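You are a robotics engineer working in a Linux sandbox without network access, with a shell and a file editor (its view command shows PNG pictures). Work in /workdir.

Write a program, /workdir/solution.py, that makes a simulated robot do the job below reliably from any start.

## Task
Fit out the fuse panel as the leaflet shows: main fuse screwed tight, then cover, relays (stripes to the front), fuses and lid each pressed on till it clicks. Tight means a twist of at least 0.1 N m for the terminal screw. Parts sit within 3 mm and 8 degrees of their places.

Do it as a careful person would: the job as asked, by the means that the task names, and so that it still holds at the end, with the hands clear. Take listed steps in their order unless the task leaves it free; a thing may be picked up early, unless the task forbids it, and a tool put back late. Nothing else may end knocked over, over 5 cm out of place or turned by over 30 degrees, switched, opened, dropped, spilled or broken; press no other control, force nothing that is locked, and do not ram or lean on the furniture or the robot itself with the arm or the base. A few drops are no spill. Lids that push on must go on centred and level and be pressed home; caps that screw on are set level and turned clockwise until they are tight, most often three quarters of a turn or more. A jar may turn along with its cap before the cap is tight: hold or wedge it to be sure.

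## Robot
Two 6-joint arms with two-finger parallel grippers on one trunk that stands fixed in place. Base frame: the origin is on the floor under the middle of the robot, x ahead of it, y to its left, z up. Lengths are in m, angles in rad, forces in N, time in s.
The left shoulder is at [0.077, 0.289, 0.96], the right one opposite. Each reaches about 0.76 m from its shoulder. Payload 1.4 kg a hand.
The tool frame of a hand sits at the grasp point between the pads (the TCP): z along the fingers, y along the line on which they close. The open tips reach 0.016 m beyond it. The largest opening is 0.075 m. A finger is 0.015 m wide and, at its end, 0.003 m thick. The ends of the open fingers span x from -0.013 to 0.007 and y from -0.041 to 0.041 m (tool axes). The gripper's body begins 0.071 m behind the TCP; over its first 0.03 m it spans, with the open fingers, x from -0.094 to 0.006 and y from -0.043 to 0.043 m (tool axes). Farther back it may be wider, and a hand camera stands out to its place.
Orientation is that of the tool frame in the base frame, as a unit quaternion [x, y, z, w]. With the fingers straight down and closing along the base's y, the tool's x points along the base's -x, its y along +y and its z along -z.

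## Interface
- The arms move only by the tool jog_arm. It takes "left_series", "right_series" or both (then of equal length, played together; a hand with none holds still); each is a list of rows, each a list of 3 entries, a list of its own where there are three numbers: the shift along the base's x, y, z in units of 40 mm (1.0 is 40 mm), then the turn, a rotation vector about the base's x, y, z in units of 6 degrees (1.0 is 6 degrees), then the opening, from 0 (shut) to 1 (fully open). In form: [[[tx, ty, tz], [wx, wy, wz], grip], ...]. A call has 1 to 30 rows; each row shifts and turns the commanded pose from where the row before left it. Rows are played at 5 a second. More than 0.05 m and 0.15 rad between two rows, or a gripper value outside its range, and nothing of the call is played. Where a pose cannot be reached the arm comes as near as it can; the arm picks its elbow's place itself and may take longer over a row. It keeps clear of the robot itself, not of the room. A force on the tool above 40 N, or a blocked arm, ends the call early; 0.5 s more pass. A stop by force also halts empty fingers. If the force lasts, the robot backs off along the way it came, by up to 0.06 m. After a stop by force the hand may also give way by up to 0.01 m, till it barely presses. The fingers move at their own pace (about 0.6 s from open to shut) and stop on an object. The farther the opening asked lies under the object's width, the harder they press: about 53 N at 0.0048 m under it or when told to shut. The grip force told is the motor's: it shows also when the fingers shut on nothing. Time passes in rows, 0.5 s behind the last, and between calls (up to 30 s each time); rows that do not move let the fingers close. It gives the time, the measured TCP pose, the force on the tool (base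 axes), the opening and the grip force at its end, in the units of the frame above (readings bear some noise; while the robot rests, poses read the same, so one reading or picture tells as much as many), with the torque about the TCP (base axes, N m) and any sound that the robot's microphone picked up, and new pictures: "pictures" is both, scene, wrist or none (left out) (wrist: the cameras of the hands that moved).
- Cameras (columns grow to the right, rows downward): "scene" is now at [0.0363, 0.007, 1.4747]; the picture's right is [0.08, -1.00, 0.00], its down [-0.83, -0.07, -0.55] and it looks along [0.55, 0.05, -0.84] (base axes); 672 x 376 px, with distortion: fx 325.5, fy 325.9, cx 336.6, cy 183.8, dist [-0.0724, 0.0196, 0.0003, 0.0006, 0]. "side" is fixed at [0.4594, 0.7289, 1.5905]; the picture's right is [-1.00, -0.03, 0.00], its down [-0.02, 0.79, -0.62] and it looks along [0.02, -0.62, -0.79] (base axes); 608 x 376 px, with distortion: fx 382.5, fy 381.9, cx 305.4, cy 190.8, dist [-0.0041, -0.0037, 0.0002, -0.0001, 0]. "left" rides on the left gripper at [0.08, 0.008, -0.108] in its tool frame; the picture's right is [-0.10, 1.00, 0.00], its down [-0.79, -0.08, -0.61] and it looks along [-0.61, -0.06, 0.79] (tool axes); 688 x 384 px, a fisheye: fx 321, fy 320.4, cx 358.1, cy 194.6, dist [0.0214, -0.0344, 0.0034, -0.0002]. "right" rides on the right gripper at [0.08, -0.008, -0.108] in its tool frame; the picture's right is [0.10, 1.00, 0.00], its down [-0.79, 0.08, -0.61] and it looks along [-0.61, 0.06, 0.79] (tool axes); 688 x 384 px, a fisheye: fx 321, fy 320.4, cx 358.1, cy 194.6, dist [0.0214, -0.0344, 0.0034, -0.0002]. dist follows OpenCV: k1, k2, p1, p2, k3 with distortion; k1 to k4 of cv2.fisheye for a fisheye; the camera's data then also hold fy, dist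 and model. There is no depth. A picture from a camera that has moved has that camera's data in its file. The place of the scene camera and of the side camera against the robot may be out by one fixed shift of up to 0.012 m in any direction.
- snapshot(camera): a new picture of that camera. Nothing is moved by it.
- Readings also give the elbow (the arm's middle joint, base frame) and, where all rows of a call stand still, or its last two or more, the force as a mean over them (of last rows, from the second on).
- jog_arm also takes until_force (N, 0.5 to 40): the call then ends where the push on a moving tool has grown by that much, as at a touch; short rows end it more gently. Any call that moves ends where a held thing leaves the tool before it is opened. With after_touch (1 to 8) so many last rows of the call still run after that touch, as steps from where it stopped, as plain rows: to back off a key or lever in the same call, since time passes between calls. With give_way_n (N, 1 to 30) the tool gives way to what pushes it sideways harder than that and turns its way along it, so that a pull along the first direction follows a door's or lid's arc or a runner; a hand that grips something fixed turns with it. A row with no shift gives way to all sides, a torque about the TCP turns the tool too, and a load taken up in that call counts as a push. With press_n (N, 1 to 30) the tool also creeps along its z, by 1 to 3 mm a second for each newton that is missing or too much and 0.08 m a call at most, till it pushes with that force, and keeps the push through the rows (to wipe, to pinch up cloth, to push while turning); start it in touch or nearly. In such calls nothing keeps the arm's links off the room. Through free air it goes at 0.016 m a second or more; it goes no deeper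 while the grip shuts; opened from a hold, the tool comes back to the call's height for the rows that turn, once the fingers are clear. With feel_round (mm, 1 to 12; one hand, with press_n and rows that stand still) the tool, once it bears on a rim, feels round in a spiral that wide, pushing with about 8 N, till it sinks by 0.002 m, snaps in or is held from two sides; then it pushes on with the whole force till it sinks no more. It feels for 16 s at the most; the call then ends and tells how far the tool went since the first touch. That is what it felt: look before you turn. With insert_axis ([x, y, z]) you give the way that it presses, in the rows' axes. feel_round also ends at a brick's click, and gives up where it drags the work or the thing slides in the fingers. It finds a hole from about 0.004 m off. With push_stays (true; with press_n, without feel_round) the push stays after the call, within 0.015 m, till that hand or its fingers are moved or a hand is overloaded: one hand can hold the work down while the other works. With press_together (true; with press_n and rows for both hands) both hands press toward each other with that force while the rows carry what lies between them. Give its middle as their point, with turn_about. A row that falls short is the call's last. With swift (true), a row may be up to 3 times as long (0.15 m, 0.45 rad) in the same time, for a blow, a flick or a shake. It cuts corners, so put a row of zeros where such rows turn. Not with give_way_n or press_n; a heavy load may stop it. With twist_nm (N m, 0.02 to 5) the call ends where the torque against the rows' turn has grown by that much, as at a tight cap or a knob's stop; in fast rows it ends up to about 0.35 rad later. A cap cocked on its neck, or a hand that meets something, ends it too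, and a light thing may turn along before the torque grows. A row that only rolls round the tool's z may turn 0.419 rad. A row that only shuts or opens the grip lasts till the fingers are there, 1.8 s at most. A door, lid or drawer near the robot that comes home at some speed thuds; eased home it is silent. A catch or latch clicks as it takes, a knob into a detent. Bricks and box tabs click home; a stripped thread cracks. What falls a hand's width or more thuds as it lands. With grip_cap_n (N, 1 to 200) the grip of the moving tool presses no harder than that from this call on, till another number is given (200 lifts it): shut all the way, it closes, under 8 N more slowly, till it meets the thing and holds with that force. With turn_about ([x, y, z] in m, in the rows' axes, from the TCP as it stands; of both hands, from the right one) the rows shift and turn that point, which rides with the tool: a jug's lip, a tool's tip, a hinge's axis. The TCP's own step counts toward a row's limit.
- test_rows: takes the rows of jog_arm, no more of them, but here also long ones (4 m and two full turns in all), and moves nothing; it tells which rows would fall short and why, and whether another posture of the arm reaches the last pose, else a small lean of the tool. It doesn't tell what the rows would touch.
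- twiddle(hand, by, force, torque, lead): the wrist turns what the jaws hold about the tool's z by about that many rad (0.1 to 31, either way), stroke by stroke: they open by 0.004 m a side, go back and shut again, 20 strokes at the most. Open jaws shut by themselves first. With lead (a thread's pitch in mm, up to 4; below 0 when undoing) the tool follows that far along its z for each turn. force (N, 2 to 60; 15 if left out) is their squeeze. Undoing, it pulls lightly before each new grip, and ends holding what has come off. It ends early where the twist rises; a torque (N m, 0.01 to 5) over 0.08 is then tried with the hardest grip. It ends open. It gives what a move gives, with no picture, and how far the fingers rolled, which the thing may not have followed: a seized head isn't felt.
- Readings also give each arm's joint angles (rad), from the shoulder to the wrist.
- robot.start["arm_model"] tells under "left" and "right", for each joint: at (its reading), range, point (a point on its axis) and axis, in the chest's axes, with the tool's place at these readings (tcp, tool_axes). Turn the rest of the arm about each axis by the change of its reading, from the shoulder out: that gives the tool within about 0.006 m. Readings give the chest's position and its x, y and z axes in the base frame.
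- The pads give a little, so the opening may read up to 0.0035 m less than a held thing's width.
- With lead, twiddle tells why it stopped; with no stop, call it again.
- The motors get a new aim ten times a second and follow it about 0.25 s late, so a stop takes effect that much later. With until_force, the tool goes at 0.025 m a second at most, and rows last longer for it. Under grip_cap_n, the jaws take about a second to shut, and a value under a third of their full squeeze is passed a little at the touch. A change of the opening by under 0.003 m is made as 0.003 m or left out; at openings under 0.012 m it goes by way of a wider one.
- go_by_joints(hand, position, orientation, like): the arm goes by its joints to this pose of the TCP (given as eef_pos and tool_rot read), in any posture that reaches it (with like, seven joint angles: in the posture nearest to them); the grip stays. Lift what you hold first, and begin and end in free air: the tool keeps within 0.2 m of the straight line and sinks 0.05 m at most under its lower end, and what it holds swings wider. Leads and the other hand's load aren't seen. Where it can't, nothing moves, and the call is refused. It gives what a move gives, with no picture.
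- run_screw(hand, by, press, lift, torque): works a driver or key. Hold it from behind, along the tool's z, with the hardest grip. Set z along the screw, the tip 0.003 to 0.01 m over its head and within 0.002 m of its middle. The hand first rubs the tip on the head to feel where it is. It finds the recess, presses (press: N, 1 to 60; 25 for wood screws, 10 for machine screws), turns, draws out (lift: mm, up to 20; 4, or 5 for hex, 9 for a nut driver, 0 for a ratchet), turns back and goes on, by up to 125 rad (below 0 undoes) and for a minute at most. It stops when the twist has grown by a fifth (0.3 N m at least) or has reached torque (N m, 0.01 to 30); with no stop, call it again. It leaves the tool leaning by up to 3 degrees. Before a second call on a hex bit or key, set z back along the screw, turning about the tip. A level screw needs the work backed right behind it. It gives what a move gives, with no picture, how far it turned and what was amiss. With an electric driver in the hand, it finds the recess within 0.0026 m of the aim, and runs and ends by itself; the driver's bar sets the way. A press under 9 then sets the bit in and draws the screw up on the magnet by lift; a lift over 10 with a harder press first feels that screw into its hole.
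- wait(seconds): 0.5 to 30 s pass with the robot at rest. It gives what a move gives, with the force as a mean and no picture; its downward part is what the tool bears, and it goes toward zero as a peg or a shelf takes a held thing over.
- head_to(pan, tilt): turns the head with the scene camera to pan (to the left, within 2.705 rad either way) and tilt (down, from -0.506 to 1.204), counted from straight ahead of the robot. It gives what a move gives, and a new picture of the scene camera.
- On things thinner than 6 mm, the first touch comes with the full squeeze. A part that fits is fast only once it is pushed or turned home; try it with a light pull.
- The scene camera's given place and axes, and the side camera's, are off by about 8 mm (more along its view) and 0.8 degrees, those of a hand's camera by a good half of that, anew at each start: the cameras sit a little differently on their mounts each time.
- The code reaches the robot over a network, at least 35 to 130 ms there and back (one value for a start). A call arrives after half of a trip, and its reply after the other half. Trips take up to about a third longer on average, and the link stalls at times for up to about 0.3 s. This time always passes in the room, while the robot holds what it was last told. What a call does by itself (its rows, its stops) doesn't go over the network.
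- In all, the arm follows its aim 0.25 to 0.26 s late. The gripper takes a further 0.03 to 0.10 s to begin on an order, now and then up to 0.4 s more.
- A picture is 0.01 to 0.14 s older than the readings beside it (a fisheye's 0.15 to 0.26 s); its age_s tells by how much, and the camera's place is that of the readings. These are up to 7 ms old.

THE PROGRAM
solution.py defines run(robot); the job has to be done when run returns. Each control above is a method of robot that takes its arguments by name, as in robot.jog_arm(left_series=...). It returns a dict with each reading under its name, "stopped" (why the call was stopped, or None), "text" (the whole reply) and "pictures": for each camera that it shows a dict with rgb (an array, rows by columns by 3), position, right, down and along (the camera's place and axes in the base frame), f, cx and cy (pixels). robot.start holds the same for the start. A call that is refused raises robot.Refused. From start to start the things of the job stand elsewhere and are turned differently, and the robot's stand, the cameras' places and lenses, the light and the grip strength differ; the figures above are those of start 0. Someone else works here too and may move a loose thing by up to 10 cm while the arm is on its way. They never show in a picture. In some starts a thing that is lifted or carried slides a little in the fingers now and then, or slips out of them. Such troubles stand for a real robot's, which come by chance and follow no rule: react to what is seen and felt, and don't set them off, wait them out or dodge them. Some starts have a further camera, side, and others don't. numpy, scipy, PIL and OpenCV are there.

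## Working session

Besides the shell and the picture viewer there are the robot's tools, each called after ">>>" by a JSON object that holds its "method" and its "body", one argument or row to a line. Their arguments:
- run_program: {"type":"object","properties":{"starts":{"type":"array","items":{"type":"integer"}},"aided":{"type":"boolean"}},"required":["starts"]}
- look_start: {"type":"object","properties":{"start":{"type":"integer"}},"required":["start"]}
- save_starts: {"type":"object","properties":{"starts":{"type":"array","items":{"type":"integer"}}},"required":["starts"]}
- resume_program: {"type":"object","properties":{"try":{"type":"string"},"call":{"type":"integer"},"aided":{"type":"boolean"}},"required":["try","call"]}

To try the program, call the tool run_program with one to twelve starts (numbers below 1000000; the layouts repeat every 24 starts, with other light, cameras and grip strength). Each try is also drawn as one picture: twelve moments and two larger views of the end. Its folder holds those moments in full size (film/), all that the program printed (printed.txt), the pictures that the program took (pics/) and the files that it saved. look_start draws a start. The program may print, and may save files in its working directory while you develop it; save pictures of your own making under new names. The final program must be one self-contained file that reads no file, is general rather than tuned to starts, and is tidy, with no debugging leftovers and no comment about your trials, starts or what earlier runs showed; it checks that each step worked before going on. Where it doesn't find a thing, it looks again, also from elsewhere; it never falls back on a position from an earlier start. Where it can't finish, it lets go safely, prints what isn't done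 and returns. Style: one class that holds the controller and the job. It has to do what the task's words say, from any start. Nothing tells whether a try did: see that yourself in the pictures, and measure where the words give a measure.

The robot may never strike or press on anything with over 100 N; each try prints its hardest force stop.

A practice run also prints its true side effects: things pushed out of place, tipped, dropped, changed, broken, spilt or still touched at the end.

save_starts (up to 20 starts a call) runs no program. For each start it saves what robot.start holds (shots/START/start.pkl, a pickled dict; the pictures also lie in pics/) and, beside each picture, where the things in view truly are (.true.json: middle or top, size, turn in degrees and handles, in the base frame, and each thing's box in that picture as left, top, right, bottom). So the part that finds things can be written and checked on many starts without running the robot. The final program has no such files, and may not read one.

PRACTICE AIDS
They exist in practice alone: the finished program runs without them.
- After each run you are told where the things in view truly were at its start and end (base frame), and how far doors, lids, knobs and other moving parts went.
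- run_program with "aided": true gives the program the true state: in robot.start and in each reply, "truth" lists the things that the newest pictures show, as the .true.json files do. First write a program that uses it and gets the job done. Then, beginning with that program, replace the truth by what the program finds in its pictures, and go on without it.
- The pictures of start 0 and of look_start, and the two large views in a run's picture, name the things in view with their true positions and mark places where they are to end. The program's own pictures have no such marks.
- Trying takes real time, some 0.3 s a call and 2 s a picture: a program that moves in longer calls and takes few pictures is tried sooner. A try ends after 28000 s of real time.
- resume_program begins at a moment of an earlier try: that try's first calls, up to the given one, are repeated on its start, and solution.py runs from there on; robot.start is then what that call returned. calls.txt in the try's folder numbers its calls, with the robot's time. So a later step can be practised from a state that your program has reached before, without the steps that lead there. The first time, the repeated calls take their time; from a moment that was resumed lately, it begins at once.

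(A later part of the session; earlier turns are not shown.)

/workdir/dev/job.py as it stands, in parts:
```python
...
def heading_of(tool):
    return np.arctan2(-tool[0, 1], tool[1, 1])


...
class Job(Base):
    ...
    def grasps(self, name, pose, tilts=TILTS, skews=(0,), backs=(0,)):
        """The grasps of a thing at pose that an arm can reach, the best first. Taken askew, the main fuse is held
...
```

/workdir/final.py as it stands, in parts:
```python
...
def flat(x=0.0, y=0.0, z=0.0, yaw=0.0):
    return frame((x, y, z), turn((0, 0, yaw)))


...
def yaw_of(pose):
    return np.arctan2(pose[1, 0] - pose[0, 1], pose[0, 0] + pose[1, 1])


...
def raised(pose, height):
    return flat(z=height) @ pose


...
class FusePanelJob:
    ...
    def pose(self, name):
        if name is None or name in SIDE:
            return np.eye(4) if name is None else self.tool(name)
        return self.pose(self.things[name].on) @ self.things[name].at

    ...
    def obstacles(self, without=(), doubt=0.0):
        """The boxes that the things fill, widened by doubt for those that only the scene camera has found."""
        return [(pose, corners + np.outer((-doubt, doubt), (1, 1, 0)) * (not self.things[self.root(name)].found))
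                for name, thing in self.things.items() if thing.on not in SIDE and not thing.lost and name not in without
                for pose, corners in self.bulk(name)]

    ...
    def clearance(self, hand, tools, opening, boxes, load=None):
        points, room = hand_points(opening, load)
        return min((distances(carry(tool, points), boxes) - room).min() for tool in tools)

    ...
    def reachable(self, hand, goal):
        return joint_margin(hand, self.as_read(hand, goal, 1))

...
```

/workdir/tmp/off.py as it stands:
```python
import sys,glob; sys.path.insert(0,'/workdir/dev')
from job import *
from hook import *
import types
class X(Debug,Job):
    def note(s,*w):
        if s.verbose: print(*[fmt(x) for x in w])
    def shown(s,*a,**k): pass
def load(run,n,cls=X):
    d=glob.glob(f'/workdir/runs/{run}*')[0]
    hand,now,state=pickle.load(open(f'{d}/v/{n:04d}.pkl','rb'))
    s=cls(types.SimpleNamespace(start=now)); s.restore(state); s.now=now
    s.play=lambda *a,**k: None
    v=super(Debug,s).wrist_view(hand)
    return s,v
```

```bash
cd /workdir/tmp; ls ../runs/070_start77/v | grep pkl | sed -n '/020/p'; cat > pl77.py <<'E'
from off import *
s,v=load('070_start77',204)
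name='relay 01'; pose=s.pose(name); print('pose',pose[:3,3],yaw_of(pose)/DEG,'panel',s.pose('panel')[:3,3],yaw_of(s.pose('panel'))/DEG)
for n in ('relay 00','relay 01','relay 10','relay 11'): print(n,s.pose(n)[:3,3],yaw_of(s.pose(n))/DEG)
seat=s.pose('panel')@flat(0.024,-0.024); boxes=s.obstacles([name])
for o in s.grasps(name,pose):
    m=min(s.reachable(o.hand,raised(seat@o.hold,l)) for l in (0,0.04))
    print(o.hand,'tilt',round(o.tilt/DEG),'head',round(heading_of(pose@o.grasp)/DEG),'seat head',round(heading_of(seat@o.grasp)/DEG),'m %.2f seat m %.2f'%(o.margin,m),'room %.1f seat room %.1f'%(s.clearance(o.hand,[pose@o.grasp],o.opening,boxes)/MM,s.clearance(o.hand,[seat@o.grasp],o.opening,boxes)/MM))
E
python pl77.py; grep -h "pick relay\|pick fuse" ../runs/06[6-7]_*/dbg.txt ../runs/070_start7[689]/dbg.txt | awk '{print $2,$3,$7}' | sort | uniq -c | awk '{print $3,$4,$1}' | sort -k1,1 -k2,2n | tr '\n' ';'
```

```text
0020.pkl
0203.pkl
0204.pkl
0205.pkl
0209.pkl
pose [ 0.48 -0.34  0.77] -105.34822005105956 panel [ 0.54 -0.05  0.77] 0.0
relay 00 [ 0.49 -0.28  0.77] -15.348220051059549
relay 01 [ 0.48 -0.34  0.77] -105.34822005105956
relay 10 [ 0.44 -0.27  0.77] -15.348220051059549
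relay 11 [ 0.42 -0.33  0.77] 74.65177994894044
right tilt 15 head -15 seat head 90 m 0.76 seat m -1.09 room 12.4 seat room 12.0
right tilt 15 head 75 seat head 180 m 0.50 seat m -1.74 room 12.4 seat room 12.0
right tilt 10 head -15 seat head 90 m 0.61 seat m -1.28 room 12.4 seat room 12.0
right tilt 10 head 75 seat head 180 m 0.48 seat m -1.29 room 12.4 seat room 12.0
right tilt 20 head -15 seat head 90 m 0.91 seat m -0.90 room 12.4 seat room 12.0
right tilt 20 head 75 seat head 180 m 0.51 seat m -2.20 room 12.4 seat room 12.0
right tilt 5 head -15 seat head 90 m 0.46 seat m -1.48 room 12.4 seat room 12.0
right tilt 5 head 75 seat head 180 m 0.45 seat m -0.84 room 12.4 seat room 12.0
right tilt 25 head -15 seat head 90 m 1.05 seat m -0.73 room 12.4 seat room 12.0
right tilt 25 head 75 seat head 180 m 0.52 seat m -2.67 room 9.2 seat room 12.0
right tilt 30 head -15 seat head 90 m 1.03 seat m -0.56 room 12.4 seat room 12.0
right tilt 30 head 75 seat head 180 m 0.50 seat m -3.14 room 11.1 seat room 12.0
right tilt 0 head 75 seat head 180 m 0.42 seat m -0.71 room 12.4 seat room 12.0
right tilt 35 head -15 seat head 90 m 0.92 seat m -0.40 room 12.4 seat room 12.0
right tilt 35 head 75 seat head 180 m 0.46 seat m -3.61 room 9.6 seat room 12.0
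right tilt 40 head -15 seat head 90 m 0.82 seat m -0.25 room 12.4 seat room 12.0
right tilt 45 head -15 seat head 90 m 0.73 seat m -0.19 room 12.4 seat room 12.0
right tilt 40 head 75 seat head 180 m 0.42 seat m -4.07 room 12.4 seat room 12.0
right tilt 0 head -105 seat head 0 m 0.36 seat m -2.18 room 6.8 seat room 12.0
right tilt 5 head -105 seat head 0 m 0.32 seat m -1.73 room 12.4 seat room 12.0
right tilt 10 head -105 seat head 0 m 0.28 seat m -1.28 room 12.4 seat room 12.0
right tilt 50 head -15 seat head 90 m 0.64 seat m 0.02 room 12.4 seat room 12.0
right tilt 15 head -105 seat head 0 m 0.24 seat m -0.84 room 12.4 seat room 12.0
right tilt 53 head -15 seat head 90 m 0.59 seat m 0.09 room 12.1 seat room 12.0
right tilt 55 head -15 seat head 90 m 0.56 seat m 0.14 room 11.0 seat room 12.0
right tilt 0 head -15 seat head 90 m 0.30 seat m -1.69 room 12.4 seat room 12.0
right tilt 57 head -15 seat head 90 m 0.54 seat m 0.19 room 9.9 seat room 11.2
right tilt 58 head -15 seat head 90 m 0.52 seat m 0.21 room 9.4 seat room 8.2
right tilt 45 head 75 seat head 180 m 0.37 seat m -4.53 room 10.1 seat room 12.0
right tilt 59 head -15 seat head 90 m 0.51 seat m 0.23 room 8.9 seat room 5.3
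right tilt 60 head -15 seat head 90 m 0.50 seat m 0.25 room 8.4 seat room 2.4
right tilt 61 head -15 seat head 90 m 0.48 seat m 0.28 room 7.9 seat room -0.5
right tilt 62 head -15 seat head 90 m 0.44 seat m 0.30 room 7.4 seat room -3.1
right tilt 20 head -105 seat head 0 m 0.20 seat m -0.40 room 12.4 seat room 12.0
right tilt 63 head -15 seat head 90 m 0.40 seat m 0.32 room 7.0 seat room -4.7
right tilt 50 head 75 seat head 180 m 0.32 seat m -4.96 room 2.3 seat room 12.0
right tilt 53 head 75 seat head 180 m 0.28 seat m -5.22 room -2.6 seat room 12.0
right tilt 55 head 75 seat head 180 m 0.25 seat m -5.38 room -6.0 seat room 12.0
right tilt 25 head -105 seat head 0 m 0.15 seat m 0.01 room 12.4 seat room 12.0
right tilt 57 head 75 seat head 180 m 0.23 seat m -5.54 room -9.5 seat room 12.0
right tilt 58 head 75 seat head 180 m 0.21 seat m -5.62 room -11.2 seat room 12.0
right tilt 59 head 75 seat head 180 m 0.19 seat m -5.70 room -11.7 seat room 12.0
right tilt 60 head 75 seat head 180 m 0.18 seat m -5.78 room -12.0 seat room 12.0
right tilt 61 head 75 seat head 180 m 0.16 seat m -5.85 room -11.2 seat room 12.0
right tilt 30 head -105 seat head 0 m 0.10 seat m 0.41 room 12.4 seat room 12.0
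right tilt 62 head 75 seat head 180 m 0.14 seat m -5.93 room -10.5 seat room 12.0
right tilt 63 head 75 seat head 180 m 0.12 seat m -6.00 room -10.2 seat room 12.0
right tilt 35 head -105 seat head 0 m 0.04 seat m 0.67 room 12.4 seat room 12.0
fuse -30.00 1;fuse -29.07 1;fuse 13.91 1;fuse 15.00 19;fuse 17.95 1;fuse 20.00 10;fuse 25.00 12;fuse 30.00 4;fuse 35.00 2;fuse 40.00 2;fuse 45.00 2;fuse 50.00 1;fuse 52.50 1;relay 5.00 1;relay 15.00 7;relay 20.00 3;relay 25.00 3;relay 30.00 2;relay 35.00 3;relay 40.00 4;relay 45.00 1;relay 50.00 2;relay 63.00 4;
```

```bash
cd /workdir; sed -n '/===== 7/,$p' runs/070_start76/dbg.txt | grep -v "shift\|likely\|^\[[0-9]*\] fit\|travel room\|survey" | cut -c1-250 | head -150
```

```text
[189] ===== 7 the cover 526.50 cpu 60.68
[189] CHECKPOINT s7 call 189 t 526.50 real 2518.89
[190] locate cover 0.82 123 [-13.18   6.79  -1.74] [-0.00  0.08  2.09]
[190] pick cover right tilt 35.00 heading -21.92 margin 0.17
[191] locate cover 0.77 87 [ 0.79 -0.51 -1.27] [ 0.07  0.11 -0.31]
[192] locate cover 0.93 105 [ 0.10 -1.67 -1.47] [ 0.06  0.14 -0.00]
[194] shut t 535.60 tip [  95.66 -259.89  -12.03] F [-2.13 -0.72  0.16] M [ 0.03  0.02 -0.02] open 28.50 57.50
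[194] hold cover [0.05 0.61 1.01] [-0.09 -0.10  0.26]
[195] lifted t 537.30 tip [  94.90 -260.00    8.30] F [-0.30  0.40 -0.50] M [0.00 0.02 0.00] open 29.00 17.70
[195] low way 9 [50.00 50.00 52.00 60.00 72.00 89.00 97.00 97.00 98.00 98.00]
[196]    << jog_arm 541.50 stopped in row 9 (right hand): the held thing left the tool; the commanded pose is now the measured one stopped in row 9 (right hand): the held thing left the tool; the commanded pose is now the measured one
[197] TROUBLE the cover the cover has left the fingers 
[201] locate panel 0.88 585 [-0.91  0.60 -0.36] [-0.04  0.16  0.07]
[202] locate panel 0.83 528 [ 0.16 -1.31 -1.31] [-0.13  0.06 -0.06]
[203] locate panel 0.91 563 [-1.85  1.11 -0.73] [0.01 0.12 0.16]
[203] fallen cover []
[203] sighting cover [ 590.00 -202.00  740.00] 0.99
[206] fallen cover [(0.57, 413, True, [-0.01, -0.0, -1.0]), (0.57, 410, True, [0.01, 0.0, -1.0]), (0.56, 409, True, [0.01, 0.0, -1.0]), (0.56, 404, True, [-0.01, -0.0, -1.0]), (0.0, 294, False, [-0.05, 1.0, -0.04]), (0.0, 273, False, [-0.04, -1.0, 0.
[206] pick cover right tilt 30.00 heading -45.00 margin 0.57
[210] gently t 611.40 tip [  15.36 -250.51  -14.53] F [-0.60 -0.18  0.08] M [ 0.00 -0.01  0.01] open 29.00 6.90
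[211] shut t 612.70 tip [  15.19 -250.31  -15.11] F [1.07 0.57 1.10] M [-0.04 -0.05 -0.02] open 28.30 53.10
[211] hold cover [-0.47  0.75  0.89] [0.04 0.01 0.15]
[212] lifted t 613.80 tip [  14.50 -250.67    5.63] F [-4.10 -1.70  0.40] M [ 0.02  0.00 -0.01] open 28.80 18.20
[212] low way 8 [62.00 76.00 90.00 90.00 90.00 89.00 88.00 86.00 84.00 84.00 82.00 82.00 82.00 80.00 76.00 71.00 66.00 61.00 57.00 53.00 52.00 50.00 48.00 46.00 46.00]
[213] SLID [-0.42  0.06  2.36] [-0.02 -0.01 -0.02]
[214]    << jog_arm 623.60 stopped in row 7 (right hand): the force on the tool changed by as much as was asked; the commanded pose now lies on the row's line, as far along as the tool got stopped in row 7 (right hand): the force on the tool changed 
[214] off seat [1.74 0.16 0.05] [-0.13  0.10 -0.03] F [ 2.10 -1.30  3.00] 623.60
[219] fallen cover [(0.7, 492, True, [0.0, 0.0, -1.0]), (0.7, 489, True, [0.0, 0.0, -1.0]), (0.69, 488, True, [-0.0, -0.0, -1.0]), (0.69, 487, True, [-0.0, -0.0, -1.0]), (0.7, 461, True, [0.0, -1.0, 0.0]), (0.7, 457, True, [-0.0, 1.0, -0.0])]
[219] pick cover right tilt 52.50 heading 81.19 margin 0.31
[223] shut t 673.90 tip [ -16.72 -342.28  -23.00] F [ 0.68 -0.81  1.54] M [-0.09  0.03  0.05] open 28.50 57.90
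[223] hold cover [ 0.74 -0.05  0.67] [ 0.01 -0.16 -0.42]
[224] lifted t 675.10 tip [ -17.00 -341.85   -2.24] F [-0.20 -0.30 -0.30] M [-0.01 -0.01 -0.03] open 29.00 17.80
[224] low way 0 []
[226] off seat [-0.85 -0.30  0.30] [-0.14  0.35 -0.16] F [-1.70 -0.80  3.50] 684.40
[231] fallen cover [(0.82, 519, True, [1.0, -0.01, 0.01]), (0.82, 518, True, [1.0, -0.01, 0.01]), (0.82, 518, True, [-1.0, 0.01, 0.01]), (0.82, 517, True, [-1.0, 0.01, 0.01]), (0.81, 469, True, [-1.0, -0.01, -0.01]), (0.81, 469, True, [1.0, 0.01, -0.
[231] pick cover right tilt -37.50 heading -98.12 margin 0.22
[235] shut t 735.80 tip [ -39.22 -391.86   -0.59] F [-1.00  0.39  0.06] M [-0.02 -0.01  0.00] open 28.50 57.70
[235] hold cover [-1.73  0.03  1.69] [ 0.03  0.19 -0.18]
[236] lifted t 737.00 tip [ -40.12 -391.91   20.97] F [-0.40  0.50 -0.70] M [ 0.00 -0.01 -0.02] open 28.80 18.90
[236] low way 13 [62.00 62.00 62.00 62.00 62.00 62.00 62.00 62.00 62.00 62.00 62.00 62.00 62.00 62.00 62.00 62.00 62.00 61.00 60.00 59.00 59.00 58.00 57.00 56.00 45.00 35.00]
[238]    << jog_arm 747.10 stopped in row 7 (right hand): the force on the tool changed by as much as was asked; the commanded pose now lies on the row's line, as far along as the tool got stopped in row 7 (right hand): the force on the tool changed 
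[238] off seat [-2.64  2.41  0.82] [0.83 0.64 0.38] F [ 1.00 -0.80  2.60] 747.10
[243] fallen cover [(0.71, 495, True, [0.0, -1.0, -0.01]), (0.7, 494, True, [-0.0, 1.0, -0.01]), (0.7, 493, True, [0.0, 1.0, -0.01]), (0.7, 493, True, [-0.0, -1.0, -0.01]), (0.73, 426, True, [-0.0, -0.0, 1.0]), (0.73, 425, True, [-0.0, -0.0, 1.0])]
[243] pick cover right tilt -37.50 heading -125.42 margin 0.14
[247] shut t 796.20 tip [ -14.49 -398.69  -23.55] F [-1.29  0.22  2.37] M [-0.08  0.01 -0.03] open 28.30 57.70
[247] hold cover [ 0.74  0.63 -0.34] [ 0.09  0.30 -0.02]
[248] lifted t 797.90 tip [ -15.00 -398.62   -2.89] F [ 2.00 -0.50 -0.60] M [-0.01 -0.04 -0.01] open 28.80 17.70
[248] low way 13 [46.00 48.00 49.00 50.00 51.00 53.00 54.00 55.00 56.00 56.00 57.00 57.00 57.00 57.00 58.00 59.00 60.00 60.00 60.00 60.00 60.00 60.00 60.00 60.00 60.00 60.00 60.00 60.00]
[250]    << jog_arm 808.40 stopped in row 7 (right hand): the force on the tool changed by as much as was asked; the commanded pose now lies on the row's line, as far along as the tool got stopped in row 7 (right hand): the force on the tool changed 
[250] off seat [ 1.80  1.45 -1.64] [ 0.20 -0.08 -0.80] F [-1.00  0.70  0.90] 808.40
[255] fallen cover [(0.83, 427, True, [1.0, -0.02, 0.0]), (0.83, 427, True, [-1.0, 0.02, 0.0]), (0.83, 427, True, [1.0, -0.02, 0.0]), (0.83, 426, True, [-1.0, 0.02, 0.0]), (0.87, 388, False, [-1.0, 0.03, 0.0]), (0.87, 388, False, [1.0, -0.03, 0.0])]
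[255] pick cover right tilt 62.50 heading 54.60 margin 0.46
[259] shut t 860.00 tip [   6.44 -427.58    4.55] F [-0.76  0.32  0.37] M [ 0.00  0.01 -0.02] open 0.00 44.60
[260] TROUBLE the cover the fingers did not shut on the cover 
[266] fallen cover [(0.82, 468, True, [1.0, -0.01, 0.01]), (0.82, 466, True, [-1.0, 0.01, 0.01]), (0.82, 466, True, [-1.0, 0.01, 0.01]), (0.82, 466, True, [1.0, -0.01, 0.01]), (0.72, 502, True, [1.0, 0.01, 0.01]), (0.72, 501, True, [-1.0, -0.01, 0.01
[266] pick cover right tilt 62.50 heading 54.66 margin 0.46
[270] shut t 916.40 tip [   7.99 -423.06    4.40] F [-0.19 -0.05  0.35] M [-0.02  0.03  0.00] open 0.00 44.60
[271] TROUBLE the cover the fingers did not shut on the cover 
[277] fallen cover [(0.84, 484, True, [-1.0, 0.01, 0.0]), (0.84, 484, True, [-1.0, 0.01, 0.0]), (0.84, 484, True, [1.0, -0.01, 0.0]), (0.83, 482, True, [1.0, -0.01, 0.0]), (0.85, 430, False, [-1.0, 0.01, 0.0]), (0.85, 430, False, [-1.0, 0.01, 0.0])]
[277] pick cover right tilt 62.50 heading 54.72 margin 0.46
[281] shut t 972.10 tip [  12.73 -416.00    5.39] F [-0.55  0.04  0.53] M [ 0.01 -0.02  0.00] open 27.50 58.00
[281] hold cover [-0.00  0.06  0.01] [0.01 0.12 0.06]
[282] lifted t 973.30 tip [  12.87 -415.96   25.85] F [-0.60  0.40 -0.70] M [-0.03  0.00 -0.01] open 28.30 17.70
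[282] low way 13 [61.00 61.00 61.00 61.00 61.00 61.00 58.00 57.00 57.00 57.00 57.00 56.00 56.00 55.00 53.00 52.00 50.00 48.00 46.00 44.00 42.00 40.00 38.00 36.00 36.00 36.00]
[283] SLID [ -0.02   0.88 -19.36] [ 0.00 -0.02  0.01]
[284]    << jog_arm 982.30 stopped in row 4 (right hand): the force on the tool changed by as much as was asked; the commanded pose now lies on the row's line, as far along as the tool got stopped in row 4 (right hand): the force on the tool changed 
[284] off seat [ 9.29 -6.03 28.31] [-1.51 -3.57 -0.66] F [ 1.70 -0.50  0.30] 982.30
[289] fallen cover [(0.72, 497, True, [0.01, -1.0, -0.0]), (0.72, 497, True, [-0.01, 1.0, -0.0]), (0.78, 456, True, [0.01, 0.01, 1.0]), (0.78, 456, True, [-0.01, -0.01, 1.0]), (0.78, 456, True, [-0.01, -0.01, 1.0]), (0.78, 456, True, [0.01, 0.01, 1.0
[289] pick cover right tilt -27.50 heading -103.62 margin 0.34
[293] shut t 1031.20 tip [ -50.53 -450.48  -24.33] F [-0.58 -0.16  2.23] M [-0.05  0.00 -0.01] open 28.50 58.10
[293] hold cover [ 1.44  1.06 -0.31] [-0.13  0.69  0.03]
[294] lifted t 1032.40 tip [ -51.77 -450.27   -4.50] F [-0.80  1.00 -0.60] M [ 0.00 -0.03  0.00] open 28.80 19.90
[294] low way 13 [52.00 53.00 54.00 55.00 56.00 56.00 56.00 56.00 56.00 56.00 58.00 58.00 58.00 58.00 58.00 58.00 58.00 58.00 58.00 58.00 58.00 58.00]
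[296] off seat [ 2.01  4.52 -2.33] [ 0.27 -0.87 -2.06] F [-1.00  0.90  3.50] 1041.20
[302] fallen cover [(0.87, 515, True, [-1.0, 0.0, 0.0]), (0.87, 514, True, [-1.0, 0.0, 0.0]), (0.87, 514, True, [1.0, -0.0, 0.0]), (0.87, 514, True, [1.0, -0.0, 0.0]), (0.84, 494, True, [-1.0, 0.0, -0.0]), (0.84, 494, True, [1.0, -0.0, -0.0])]
[302] pick cover right tilt 57.50 heading 17.85 margin 0.93
[306] shut t 1090.70 tip [  23.69 -446.37    5.44] F [-0.82  0.41  1.03] M [-0.04  0.06  0.00] open 26.20 58.30
[306] hold cover [-0.96 -0.23  0.13] [-0.18 -0.44 -0.10]
[307] lifted t 1091.90 tip [  23.62 -446.92   26.08] F [ 2.70  0.40 -2.30] M [-0.02 -0.05  0.01] open 26.20 17.60
[307] low way 13 [61.00 61.00 61.00 60.00 58.00 58.00 58.00 58.00 58.00 57.00 56.00 55.00 54.00 52.00 50.00 48.00 45.00 43.00 41.00 38.00 36.00 36.00 36.00]
[309] off seat [2.80 0.91 0.45] [ 0.24 -1.53 -0.02] F [-3.40  0.40  5.10] 1101.00
[315] fallen cover [(0.75, 526, True, [-0.01, 1.0, -0.0]), (0.75, 524, True, [0.01, -1.0, -0.0]), (0.75, 524, True, [-0.01, 1.0, -0.0]), (0.74, 522, True, [0.01, -1.0, -0.0]), (0.78, 455, True, [-0.01, -0.01, 1.0]), (0.75, 467, False, [-0.02, 1.0, -0
[315] pick cover right tilt -27.50 heading -112.44 margin 0.50
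[319] shut t 1151.20 tip [-100.20 -495.00  -24.58] F [-0.48  0.46  2.42] M [-0.10  0.06  0.07] open 28.30 58.00
[319] hold cover [ 0.16  1.00 -0.78] [-0.18  0.07  0.14]
[320] lifted t 1152.40 tip [-100.12 -493.77   -4.63] F [ 2.30 -1.20 -0.90] M [-0.01 -0.02  0.07] open 28.80 18.10
[320] low way 13 [40.00 43.00 45.00 47.00 49.00 51.00 53.00 55.00 56.00 57.00 57.00 57.00 57.00 57.00 57.00 58.00 59.00 59.00 59.00 59.00 59.00 59.00 59.00]
[322] off seat [-2.01 -3.72 -1.41] [-0.27  0.86 -1.41] F [-1.90  0.20  3.70] 1160.80
[327] fallen cover [(0.85, 503, True, [-1.0, 0.01, -0.0]), (0.85, 503, True, [-1.0, 0.01, -0.0]), (0.85, 502, True, [1.0, -0.01, -0.0]), (0.85, 501, True, [1.0, -0.01, -0.0]), (0.81, 524, True, [1.0, -0.0, 0.0]), (0.85, 499, True, [-1.0, -0.0, -0.01]
[327] pick cover right tilt 57.50 heading 12.81 margin 0.92
[331] shut t 1208.40 tip [   9.02 -488.13    4.21] F [-0.88  0.50  0.63] M [0.01 0.02 0.00] open 25.50 57.90
[331] hold cover [-0.04 -0.60  0.76] [-0.15  0.00  0.04]
[332] lifted t 1209.60 tip [   7.74 -488.46   25.25] F [ 0.40  0.20 -0.80] M [-0.01 -0.02 -0.06] open 25.50 17.40
[332] low way 13 [60.00 60.00 60.00 60.00 58.00 57.00 57.00 57.00 57.00 56.00 56.00 55.00 54.00 52.00 51.00 49.00 47.00 45.00 42.00 40.00 38.00 36.00 36.00]
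[334] off seat [ 1.21 -0.35  0.83] [ 0.15 -0.58 -0.02] F [-1.00 -0.20  4.10] 1218.00
[339] fallen cover [(0.71, 508, True, [0.01, -1.0, -0.0]), (0.76, 469, False, [-0.03, 1.0, -0.0]), (0.7, 507, True, [-0.01, 1.0, -0.0]), (0.7, 507, True, [-0.01, 1.0, -0.0]), (0.76, 468, False, [0.03, -1.0, -0.0]), (0.76, 468, False, [-0.03, 1.0, -0.
[339] pick cover right tilt -27.50 heading -110.78 margin 0.46
[343] shut t 1267.70 tip [ -97.73 -497.21  -24.37] F [-0.45  0.45  1.86] M [-0.05  0.02 -0.01] open 28.30 57.80
[343] hold cover [ 0.12  0.67 -0.98] [-0.24  0.50  0.04]
[344] lifted t 1268.90 tip [ -98.06 -496.90   -4.35] F [ 0.70 -1.20 -1.40] M [ 0.00 -0.02  0.00] open 28.80 18.10
[344] low way 13 [42.00 44.00 46.00 48.00 51.00 53.00 54.00 56.00 57.00 57.00 57.00 57.00 57.00 57.00 58.00 59.00 59.00 59.00 59.00 59.00 59.00 59.00]
[346] off seat [ 1.73  3.60 -0.68] [ 0.16 -0.76 -1.53] F [-1.90 -0.60  4.50] 1277.10
[351] fallen cover [(0.85, 501, True, [1.0, -0.01, 0.0]), (0.81, 525, True, [-1.0, -0.0, 0.0]), (0.81, 525, True, [-1.0, -0.0, 0.0]), (0.81, 524, True, [1.0, 0.0, 0.0]), (0.81, 524, True, [1.0, 0.0, 0.0]), (0.85, 500, True, [-1.0, 0.01, 0.0])]
[351] pick cover right tilt 57.50 heading 12.64 margin 0.91
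[355] shut t 1324.60 tip [   6.74 -487.65    3.80] F [ 0.03 -0.08 -0.37] M [-0.01  0.01 -0.01] open 25.70 58.50
[355] hold cover [ 0.71 -0.27  0.35] [-0.11  0.03 -0.30]
[356] lifted t 1325.80 tip [   6.15 -487.95   25.45] F [ 1.50 -0.20 -1.30] M [-0.05  0.01 -0.02] open 25.70 17.20
[356] low way 13 [60.00 60.00 60.00 60.00 58.00 57.00 57.00 57.00 57.00 56.00 56.00 55.00 54.00 53.00 51.00 49.00 47.00 45.00 43.00 41.00 38.00 36.00 36.00]
[358] off seat [-1.48  0.15  0.30] [-0.10  0.93 -0.22] F [-1.20 -1.00  3.40] 1334.40
[363] fallen cover [(0.7, 500, True, [0.01, -1.0, -0.0]), (0.69, 499, True, [0.01, -1.0, -0.0]), (0.69, 499, True, [-0.01, 1.0, -0.0]), (0.69, 496, True, [-0.01, 1.0, -0.0]), (0.76, 442, True, [0.01, 0.01, 1.0]), (0.75, 441, True, [-0.01, -0.01, 1.0]
[363] pick cover right tilt -27.50 heading -111.69 margin 0.48
[367] shut t 1383.50 tip [ -99.52 -496.34  -24.43] F [-0.93  0.06  2.05] M [-0.04 -0.06 -0.02] open 28.50 58.30
[367] hold cover [ 0.65  1.23 -0.61] [-0.24  0.64 -0.08]
[368] lifted t 1384.90 tip [-100.28 -496.70   -4.02] F [ 2.10 -2.10 -1.70] M [ 0.01  0.03 -0.01] open 28.80 19.10
[368] low way 13 [41.00 43.00 45.00 47.00 49.00 51.00 53.00 54.00 56.00 56.00 57.00 57.00 57.00 57.00 57.00 57.00 58.00 58.00 58.00 58.00 58.00 58.00 58.00]
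[370] off seat [ 2.24  4.86 -1.68] [ 0.62 -0.91 -2.07] F [-2.90  0.70  6.30] 1393.30
[376] fallen cover [(0.87, 512, True, [1.0, -0.01, -0.0]), (0.87, 512, True, [-1.0, 0.01, -0.0]), (0.87, 512, True, [1.0, -0.01, -0.0]), (0.87, 511, True, [-1.0, 0.01, -0.0]), (0.82, 523, True, [-1.0, 0.0, 0.0]), (0.82, 523, True, [1.0, -0.0, 0.0])]
[376] pick cover right tilt 62.50 heading 12.93 margin 0.77
[380] shut t 1443.30 tip [ -51.80 -506.27    3.48] F [ 0.18 -0.37 -0.30] M [ 0.03  0.02 -0.01] open 0.00 41.40
[381] TROUBLE the cover the fingers did not shut on the cover 
[387] fallen cover [(0.85, 507, True, [-1.0, 0.01, 0.0]), (0.85, 507, True, [-1.0, 0.01, 0.0]), (0.85, 505, True, [1.0, -0.01, 0.0]), (0.85, 503, True, [1.0, -0.01, 0.0]), (0.79, 507, True, [1.0, 0.0, 0.0]), (0.79, 505, True, [-1.0, -0.0, 0.0])]
[387] pick cover right tilt 62.50 heading 12.23 margin 0.76
[391] shut t 1498.50 tip [ -61.42 -510.50    5.23] F [-0.03  0.00  1.19] M [ 0.04  0.02 -0.02] open 0.00 44.40
[392] TROUBLE the cover the fingers did not shut on the cover 
[398] fallen cover [(0.89, 510, True, [1.0, -0.0, -0.01]), (0.89, 510, True, [-1.0, 0.0, -0.01]), (0.89, 508, True, [1.0, -0.0, -0.01]), (0.89, 508, True, [-1.0, 0.0, -0.01]), (0.87, 514, True, [-1.0, 0.01, -0.0]), (0.87, 514, True, [-1.0, 0.01, -0.0
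[401] fallen cover [(0.86, 505, True, [-1.0, 0.0, 0.0]), (0.86, 504, True, [1.0, -0.0, 0.0]), (0.86, 504, True, [-1.0, 0.0, 0.0]), (0.86, 504, True, [1.0, -0.0, 0.0]), (0.81, 525, True, [1.0, 0.0, 0.0]), (0.81, 523, True, [-1.0, -0.0, 0.0])]
[401] pick cover right tilt 62.50 heading 12.96 margin 0.77
[405] shut t 1580.70 tip [ -60.30 -509.30    5.11] F [-0.20 -0.08 -0.09] M [ 0.02 -0.02  0.03] open 0.00 44.60
[406] TROUBLE the cover the fingers did not shut on the cover 
[412] fallen cover [(0.85, 500, True, [-1.0, 0.01, -0.0]), (0.85, 500, True, [1.0, -0.01, -0.0]), (0.85, 497, True, [1.0, -0.01, -0.0]), (0.85, 497, True, [-1.0, 0.01, -0.0]), (0.81, 508, True, [-1.0, -0.0, 0.0]), (0.81, 508, True, [1.0, 0.0, 0.0])]
[412] pick cover right tilt 62.50 heading 12.14 margin 0.75
[416] shut t 1631.60 tip [ -49.19 -507.40    5.87] F [-0.53  0.29  0.74] M [-0.01 -0.03 -0.04] open 0.00 44.40
[417] TROUBLE the cover the fingers did not shut on the cover 
[417] FAILED (7, 'the cover')
[417] Traceback (most recent call last):
  File "solution.py", line 24, in run
    try: s.run()
         ~~~~~^^
  File "/workdir/dev/job.py", line 1076, in run
    while steps and self.attempt(*steps[0]):
                    ~~~~~~~~~~~~^^^^^^^^^^^
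  File "solution.py", line 19, in attempt
    if not ok: s.note('FAILED',label); s.tell(''); raise Abort('failed')
                                                   ^^^^^^^^^^^^^^^^^^^^^
<run_path>.Abort: failed

[417] CHECKPOINT end call 417 t 1632.60 real 6306.03
```

```bash
cd /workdir; python tmp/raw.py 070:76:204,206,217,219,229,231,241,243,253,255,287,289 2>&1 | tail -3; cat tmp/raw.py
```

```text
import sys,cv2,numpy as np,pickle
# raw.py run:start:n,n ... : raw wrist pictures (turned upright)
ims=[]
for w in sys.argv[1:]:
    r,st,ns=w.split(':')
    for n in ns.split(','):
        hand,now,_=pickle.load(open(f'/workdir/runs/{r}_start{st}/v/{int(n):04d}.pkl','rb'))
        im=np.ascontiguousarray(now['pictures'][hand]['rgb'][::-1,::-1,::-1]); cv2.putText(im,f'{st}:{n}',(4,16),0,0.5,(0,255,255),1,cv2.LINE_AA); ims.append(im)
while len(ims)%2: ims.append(ims[0]*0)
cv2.imwrite('/workdir/tmp/a.png',np.vstack([np.hstack(ims[i:i+2]) for i in range(0,len(ims),2)]))
```

View /workdir/tmp/a.png

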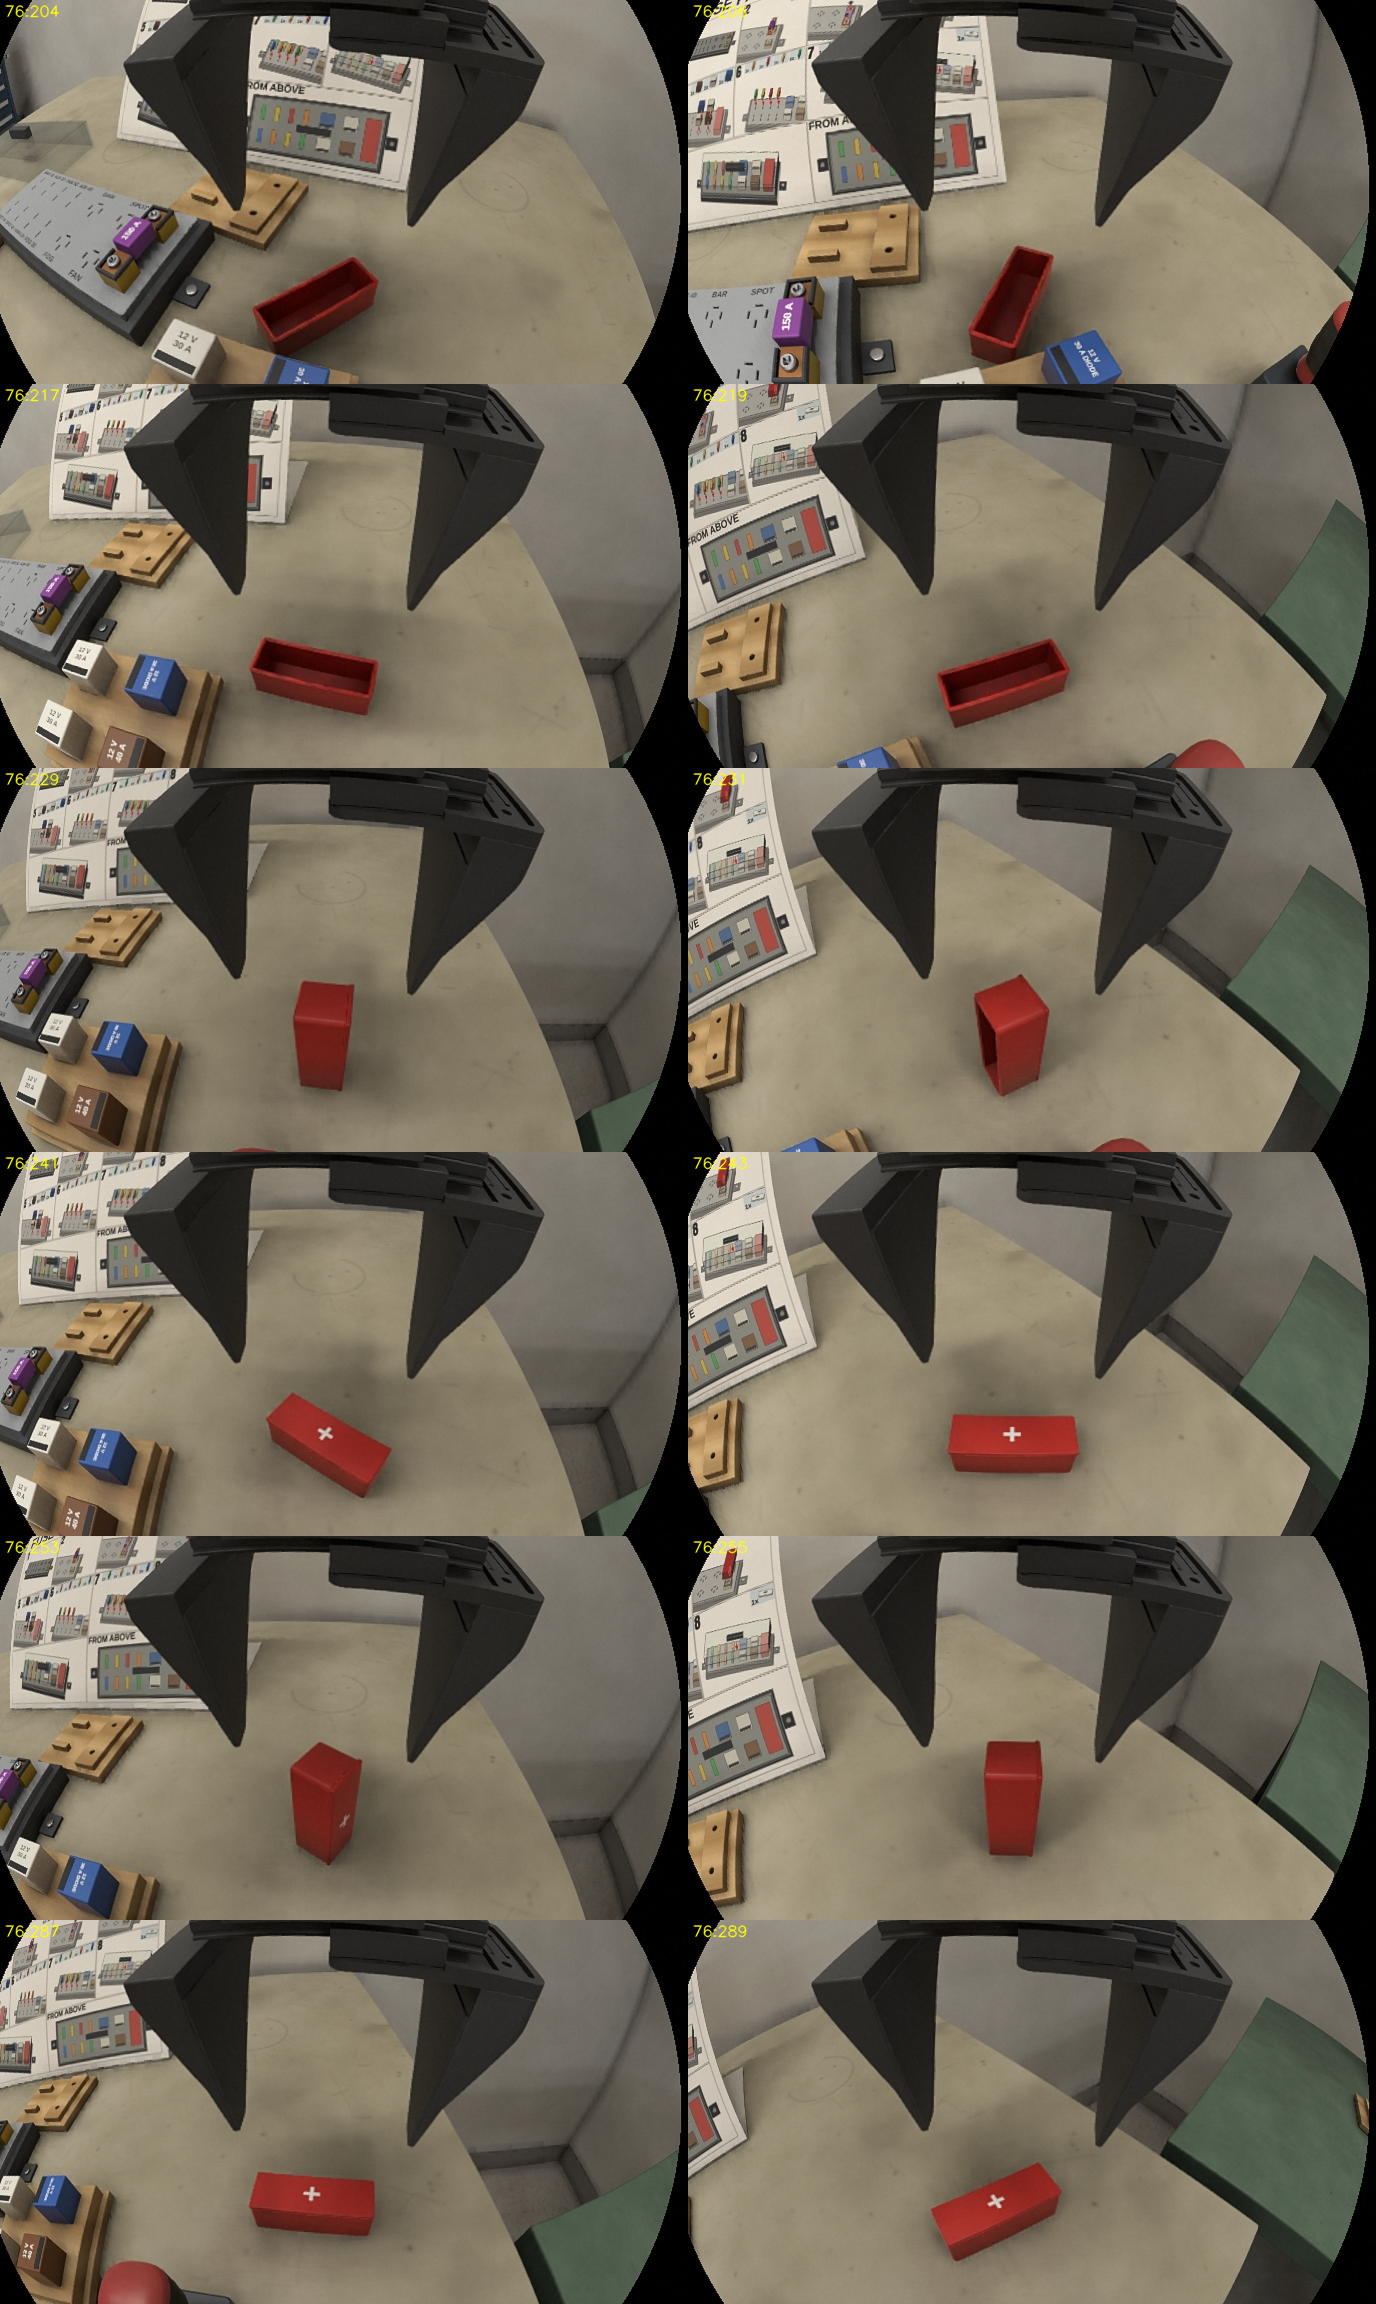

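```bash
cd /workdir/tmp; cat ff3.py; grep -l "fallen " ../runs/06[89]*/dbg.txt ../runs/070*/dbg.txt; grep -h "fallen " ../runs/069*/dbg.txt ../runs/070_start7[89]/dbg.txt | cut -c1-230
```

```text
from off import *
import time
CASES=[("069_start73","relay 00",(153,154,155)),("069_start73","relay 00",(129,130,131))]
part_=int(sys.argv[1]); ims=[];labs=[]
for run,name,ns in CASES[part_::2]:
    views=[]
    for n in ns:
        s,v=load(run,n); views.append(v)
    P=[]
    for v in views:
        T=v.pose@inverse(s.mount[v.hand]); P.append((v.pose[:3,3][:2],np.array([np.cos(heading_of(T)),np.sin(heading_of(T))])))
    A=sum(np.eye(2)-np.outer(d,d) for _,d in P); b=sum((np.eye(2)-np.outer(d,d))@p for p,d in P); p=np.r_[np.linalg.solve(A,b),TABLE]
    s.note=lambda *w: print(*[fmt(x) for x in w]) if w[0] in('fallen','at home') else None
    s.things[name].lost=True
    t0=time.time(); ok=s.find_fallen(views,name,p); t=s.things[name]
    print(run,name,ns,ok,t.fallen,t.found,'p',p*1e3,'mid',carry(t.at,fallen_kind(name).middle)*1e3,'up',t.at[2,:3],f'{time.time()-t0:.1f}s\n')
    if ns==(78,79,80):
        import fp4; t.lost=False; fp4.chain(s,name,[])
../runs/068_start28/dbg.txt
../runs/068_start32/dbg.txt
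../runs/068_start51/dbg.txt
../runs/068_start73/dbg.txt
../runs/069_start28/dbg.txt
../runs/069_start32/dbg.txt
../runs/069_start51/dbg.txt
../runs/069_start73/dbg.txt
../runs/070_start76/dbg.txt
../runs/070_start78/dbg.txt
../runs/070_start79/dbg.txt
[23] fallen relay 00 [(0.55, 172, False, [-0.77, -0.47, 0.44]), (0.5, 187, False, [0.45, 0.75, 0.48]), (0.55, 166, False, [-0.51, 0.48, 0.71]), (0.55, 163, False, [-0.47, 0.77, 0.43]), (0.55, 159, False, [-0.47, 0.77, 0.43]), (0.5
[26] fallen relay 00 [(0.75, 357, False, [0.46, 0.46, 0.76]), (0.75, 356, False, [0.46, 0.46, 0.76]), (0.69, 311, False, [-0.47, 0.47, 0.75]), (0.69, 311, False, [-0.47, 0.47, 0.75]), (0.66, 294, False, [0.47, -0.47, 0.75]), (0.66
[38] fallen relay 00 [(0.78, 363, True, [-0.0, -0.0, 1.0]), (0.76, 354, True, [-0.0, -0.0, 1.0]), (0.77, 315, False, [-0.02, -0.0, 1.0]), (0.77, 314, False, [-0.02, -0.0, 1.0]), (0.68, 317, True, [-0.0, 0.0, 1.0]), (0.67, 319, Tru
[83] fallen fuse 01 [(0.69, 347, True, [-0.0, -1.0, 0.0]), (0.69, 347, True, [0.0, 1.0, 0.0]), (0.69, 346, True, [0.0, 1.0, 0.0]), (0.69, 346, True, [-0.0, -1.0, 0.0]), (0.72, 310, False, [0.05, 1.0, 0.05]), (0.71, 309, False, [-0
[95] fallen fuse 01 [(0.65, 320, True, [0.0, -1.0, -0.0]), (0.65, 317, True, [0.0, -1.0, -0.0]), (0.64, 316, True, [-0.0, 1.0, -0.0]), (0.64, 316, True, [-0.0, 1.0, -0.0]), (0.67, 298, False, [0.03, -1.0, -0.02]), (0.67, 297, Fals
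[116] fallen fuse 01 [(0.69, 349, True, [0.0, -1.0, -0.0]), (0.69, 348, True, [0.0, -1.0, -0.0]), (0.69, 348, True, [-0.0, 1.0, -0.0]), (0.69, 348, True, [-0.0, 1.0, -0.0]), (0.68, 303, False, [0.03, -1.0, -0.01]), (0.68, 300, Fal
[24] fallen fuse 00 [(0.79, 359, False, [-0.06, -1.0, 0.06]), (0.79, 359, False, [0.06, 1.0, 0.06]), (0.79, 358, False, [0.06, 1.0, 0.06]), (0.79, 358, False, [-0.06, -1.0, 0.06]), (0.43, 189, False, [0.07, -0.99, -0.1]), (0.43, 1
[41] fallen fuse 00 [(0.77, 392, True, [-0.0, 1.0, 0.0]), (0.77, 392, True, [0.0, -1.0, 0.0]), (0.77, 392, True, [-0.0, 1.0, 0.0]), (0.77, 390, True, [0.0, -1.0, 0.0]), (0.78, 345, False, [0.05, -1.0, 0.02]), (0.78, 345, False, [-
[80] fallen relay 11 []
[83] fallen relay 11 [(0.4, 112, True, [0.0, -0.0, 1.0]), (0.37, 105, True, [0.0, -0.0, 1.0]), (0.37, 100, True, [0.0, -0.0, 1.0]), (0.36, 99, True, [0.0, -0.0, 1.0]), (0.29, 107, False, [-0.04, -0.47, -0.88]), (0.29, 105, False, 
[87] fallen relay 11 []
[99] fallen relay 11 []
[102] fallen relay 11 []
[106] fallen relay 11 []
[110] fallen relay 11 [(0.28, 112, True, [0.0, 0.0, -1.0]), (0.28, 103, False, [-0.81, 0.45, -0.38]), (0.3, 94, False, [0.2, -0.47, 0.86]), (0.28, 102, False, [0.36, -0.2, -0.91]), (0.27, 102, False, [-0.36, 0.13, -0.92]), (0.27, 
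[24] fallen fuse 00 []
[27] fallen fuse 00 []
[32] fallen fuse 00 []
[35] fallen fuse 00 []
[55] fallen relay 01 [(0.8, 276, True, [0.0, 1.0, 0.0]), (0.79, 274, True, [0.0, 1.0, 0.0]), (0.85, 236, False, [0.0, 1.0, 0.01]), (0.84, 235, False, [-0.0, 1.0, 0.01]), (0.72, 254, True, [1.0, -0.0, 0.0]), (0.7, 247, True, [1.0, 
[58] fallen relay 01 [(0.77, 442, True, [-0.0, 1.0, 0.0]), (0.77, 441, True, [-0.01, 1.0, -0.0]), (0.78, 390, False, [-0.02, 1.0, 0.01]), (0.78, 389, False, [-0.02, 1.0, 0.01]), (0.69, 424, True, [1.0, 0.01, -0.0]), (0.68, 419, Tr
[71] fallen relay 01 [(0.73, 426, True, [-0.0, 1.0, -0.01]), (0.72, 422, True, [-0.0, 1.0, -0.0]), (0.69, 405, True, [1.0, 0.0, -0.0]), (0.66, 396, True, [1.0, 0.0, -0.01]), (0.7, 359, False, [-0.02, 1.0, -0.01]), (0.7, 357, False
[84] fallen relay 01 [(0.91, 423, True, [0.0, -0.01, 1.0]), (0.91, 423, True, [0.0, -0.01, 1.0]), (0.9, 365, False, [0.01, -0.02, 1.0]), (0.9, 365, False, [0.01, -0.02, 1.0]), (0.78, 351, True, [-0.01, 0.01, 1.0]), (0.78, 350, Tru
[24] fallen fuse 03 [(0.3, 67, False, [-0.88, 0.44, -0.19]), (0.29, 65, False, [0.88, -0.44, -0.19]), (0.22, 66, False, [0.89, 0.44, 0.11]), (0.23, 60, False, [0.88, -0.43, -0.19]), (0.23, 60, False, [-0.88, 0.43, -0.19]), (0.22, 
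[27] fallen fuse 03 [(0.64, 334, True, [-0.0, 1.0, 0.0]), (0.64, 334, True, [0.0, -1.0, 0.0]), (0.64, 334, True, [0.0, -1.0, 0.0]), (0.64, 334, True, [-0.0, 1.0, 0.0]), (0.45, 238, True, [-0.0, -1.0, -0.0]), (0.45, 236, True, [0.0
[39] fallen fuse 03 [(0.66, 317, True, [0.0, -1.0, 0.0]), (0.66, 317, True, [-0.0, 1.0, 0.0]), (0.66, 317, True, [-0.0, 1.0, 0.0]), (0.66, 316, True, [0.0, -1.0, 0.0]), (0.57, 252, False, [0.06, -0.96, -0.27]), (0.4, 209, True, [-
[84] fallen cover [(0.77, 487, True, [-0.02, 1.0, -0.0]), (0.77, 487, True, [-0.02, 1.0, -0.0]), (0.77, 485, True, [0.02, -1.0, -0.0]), (0.76, 482, True, [0.02, -1.0, -0.0]), (0.79, 441, True, [-0.02, -1.0, -0.0]), (0.79, 440, Tru
[87] fallen cover [(0.81, 493, True, [0.02, -0.0, 1.0]), (0.81, 493, True, [-0.02, 0.0, 1.0]), (0.81, 492, True, [0.02, -0.0, 1.0]), (0.81, 491, True, [-0.02, 0.0, 1.0]), (0.81, 477, True, [-0.02, -1.0, 0.01]), (0.81, 477, True, [
[116] fallen relay 00 [(0.75, 182, False, [0.04, 0.99, 0.1]), (0.66, 159, False, [0.03, 0.99, 0.11]), (0.84, 118, False, [-0.99, -0.03, -0.1]), (0.84, 118, False, [0.99, 0.04, -0.1]), (0.62, 158, False, [-0.02, -0.99, 0.1]), (0.84
[119] fallen relay 00 [(0.66, 382, True, [0.0, 1.0, -0.01]), (0.65, 377, True, [0.0, 1.0, -0.01]), (0.66, 343, False, [0.01, 1.0, -0.03]), (0.66, 341, False, [0.01, 1.0, -0.03]), (0.64, 309, False, [0.99, -0.03, -0.17]), (0.62, 30
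[131] fallen relay 00 [(0.67, 396, True, [-0.01, 1.0, 0.0]), (0.66, 393, True, [-0.01, 1.0, 0.0]), (0.69, 338, False, [-0.01, 1.0, 0.02]), (0.69, 337, False, [-0.01, 1.0, 0.02]), (0.62, 357, True, [1.0, 0.01, 0.0]), (0.62, 356, Tr
[145] fallen relay 00 [(0.86, 370, True, [0.01, -0.01, 1.0]), (0.86, 370, True, [0.01, -0.01, 1.0]), (0.87, 322, False, [0.01, -0.02, 1.0]), (0.87, 321, False, [0.01, -0.02, 1.0]), (0.7, 295, True, [-0.01, -0.0, 1.0]), (0.7, 294, 
[248] fallen relay 11 [(0.8, 312, True, [0.01, -0.0, 1.0]), (0.8, 311, True, [0.01, -0.0, 1.0]), (0.83, 282, False, [0.03, -0.0, 1.0]), (0.83, 282, False, [0.03, -0.0, 1.0]), (0.68, 273, True, [0.0, 0.0, 1.0]), (0.67, 272, True, [
[251] fallen relay 11 [(0.84, 359, True, [-0.0, -0.0, 1.0]), (0.84, 359, True, [-0.0, -0.0, 1.0]), (0.84, 313, False, [-0.0, -0.01, 1.0]), (0.83, 312, False, [-0.0, -0.01, 1.0]), (0.71, 304, True, [0.0, -0.0, 1.0]), (0.71, 303, Tr
[263] fallen relay 11 [(0.86, 379, True, [0.0, -0.0, 1.0]), (0.86, 379, True, [0.0, -0.0, 1.0]), (0.86, 330, False, [0.0, 0.0, 1.0]), (0.86, 329, False, [0.0, 0.0, 1.0]), (0.72, 311, True, [-0.0, -0.0, 1.0]), (0.73, 310, True, [0.
[327] fallen fuse 13 []
[330] fallen fuse 13 [(0.75, 385, True, [0.0, 0.0, -1.0]), (0.74, 380, True, [-0.0, -0.0, -1.0]), (0.74, 378, True, [0.0, 0.0, -1.0]), (0.74, 378, True, [-0.0, -0.0, -1.0]), (0.44, 198, False, [0.19, 0.02, -0.98]), (0.44, 197, Fal
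[343] fallen fuse 13 [(0.77, 399, True, [0.0, -1.0, 0.0]), (0.77, 399, True, [-0.0, 1.0, 0.0]), (0.77, 397, True, [-0.0, 1.0, 0.0]), (0.77, 396, True, [0.0, -1.0, 0.0]), (0.8, 367, False, [0.07, -0.99, 0.08]), (0.8, 367, False, [-
```

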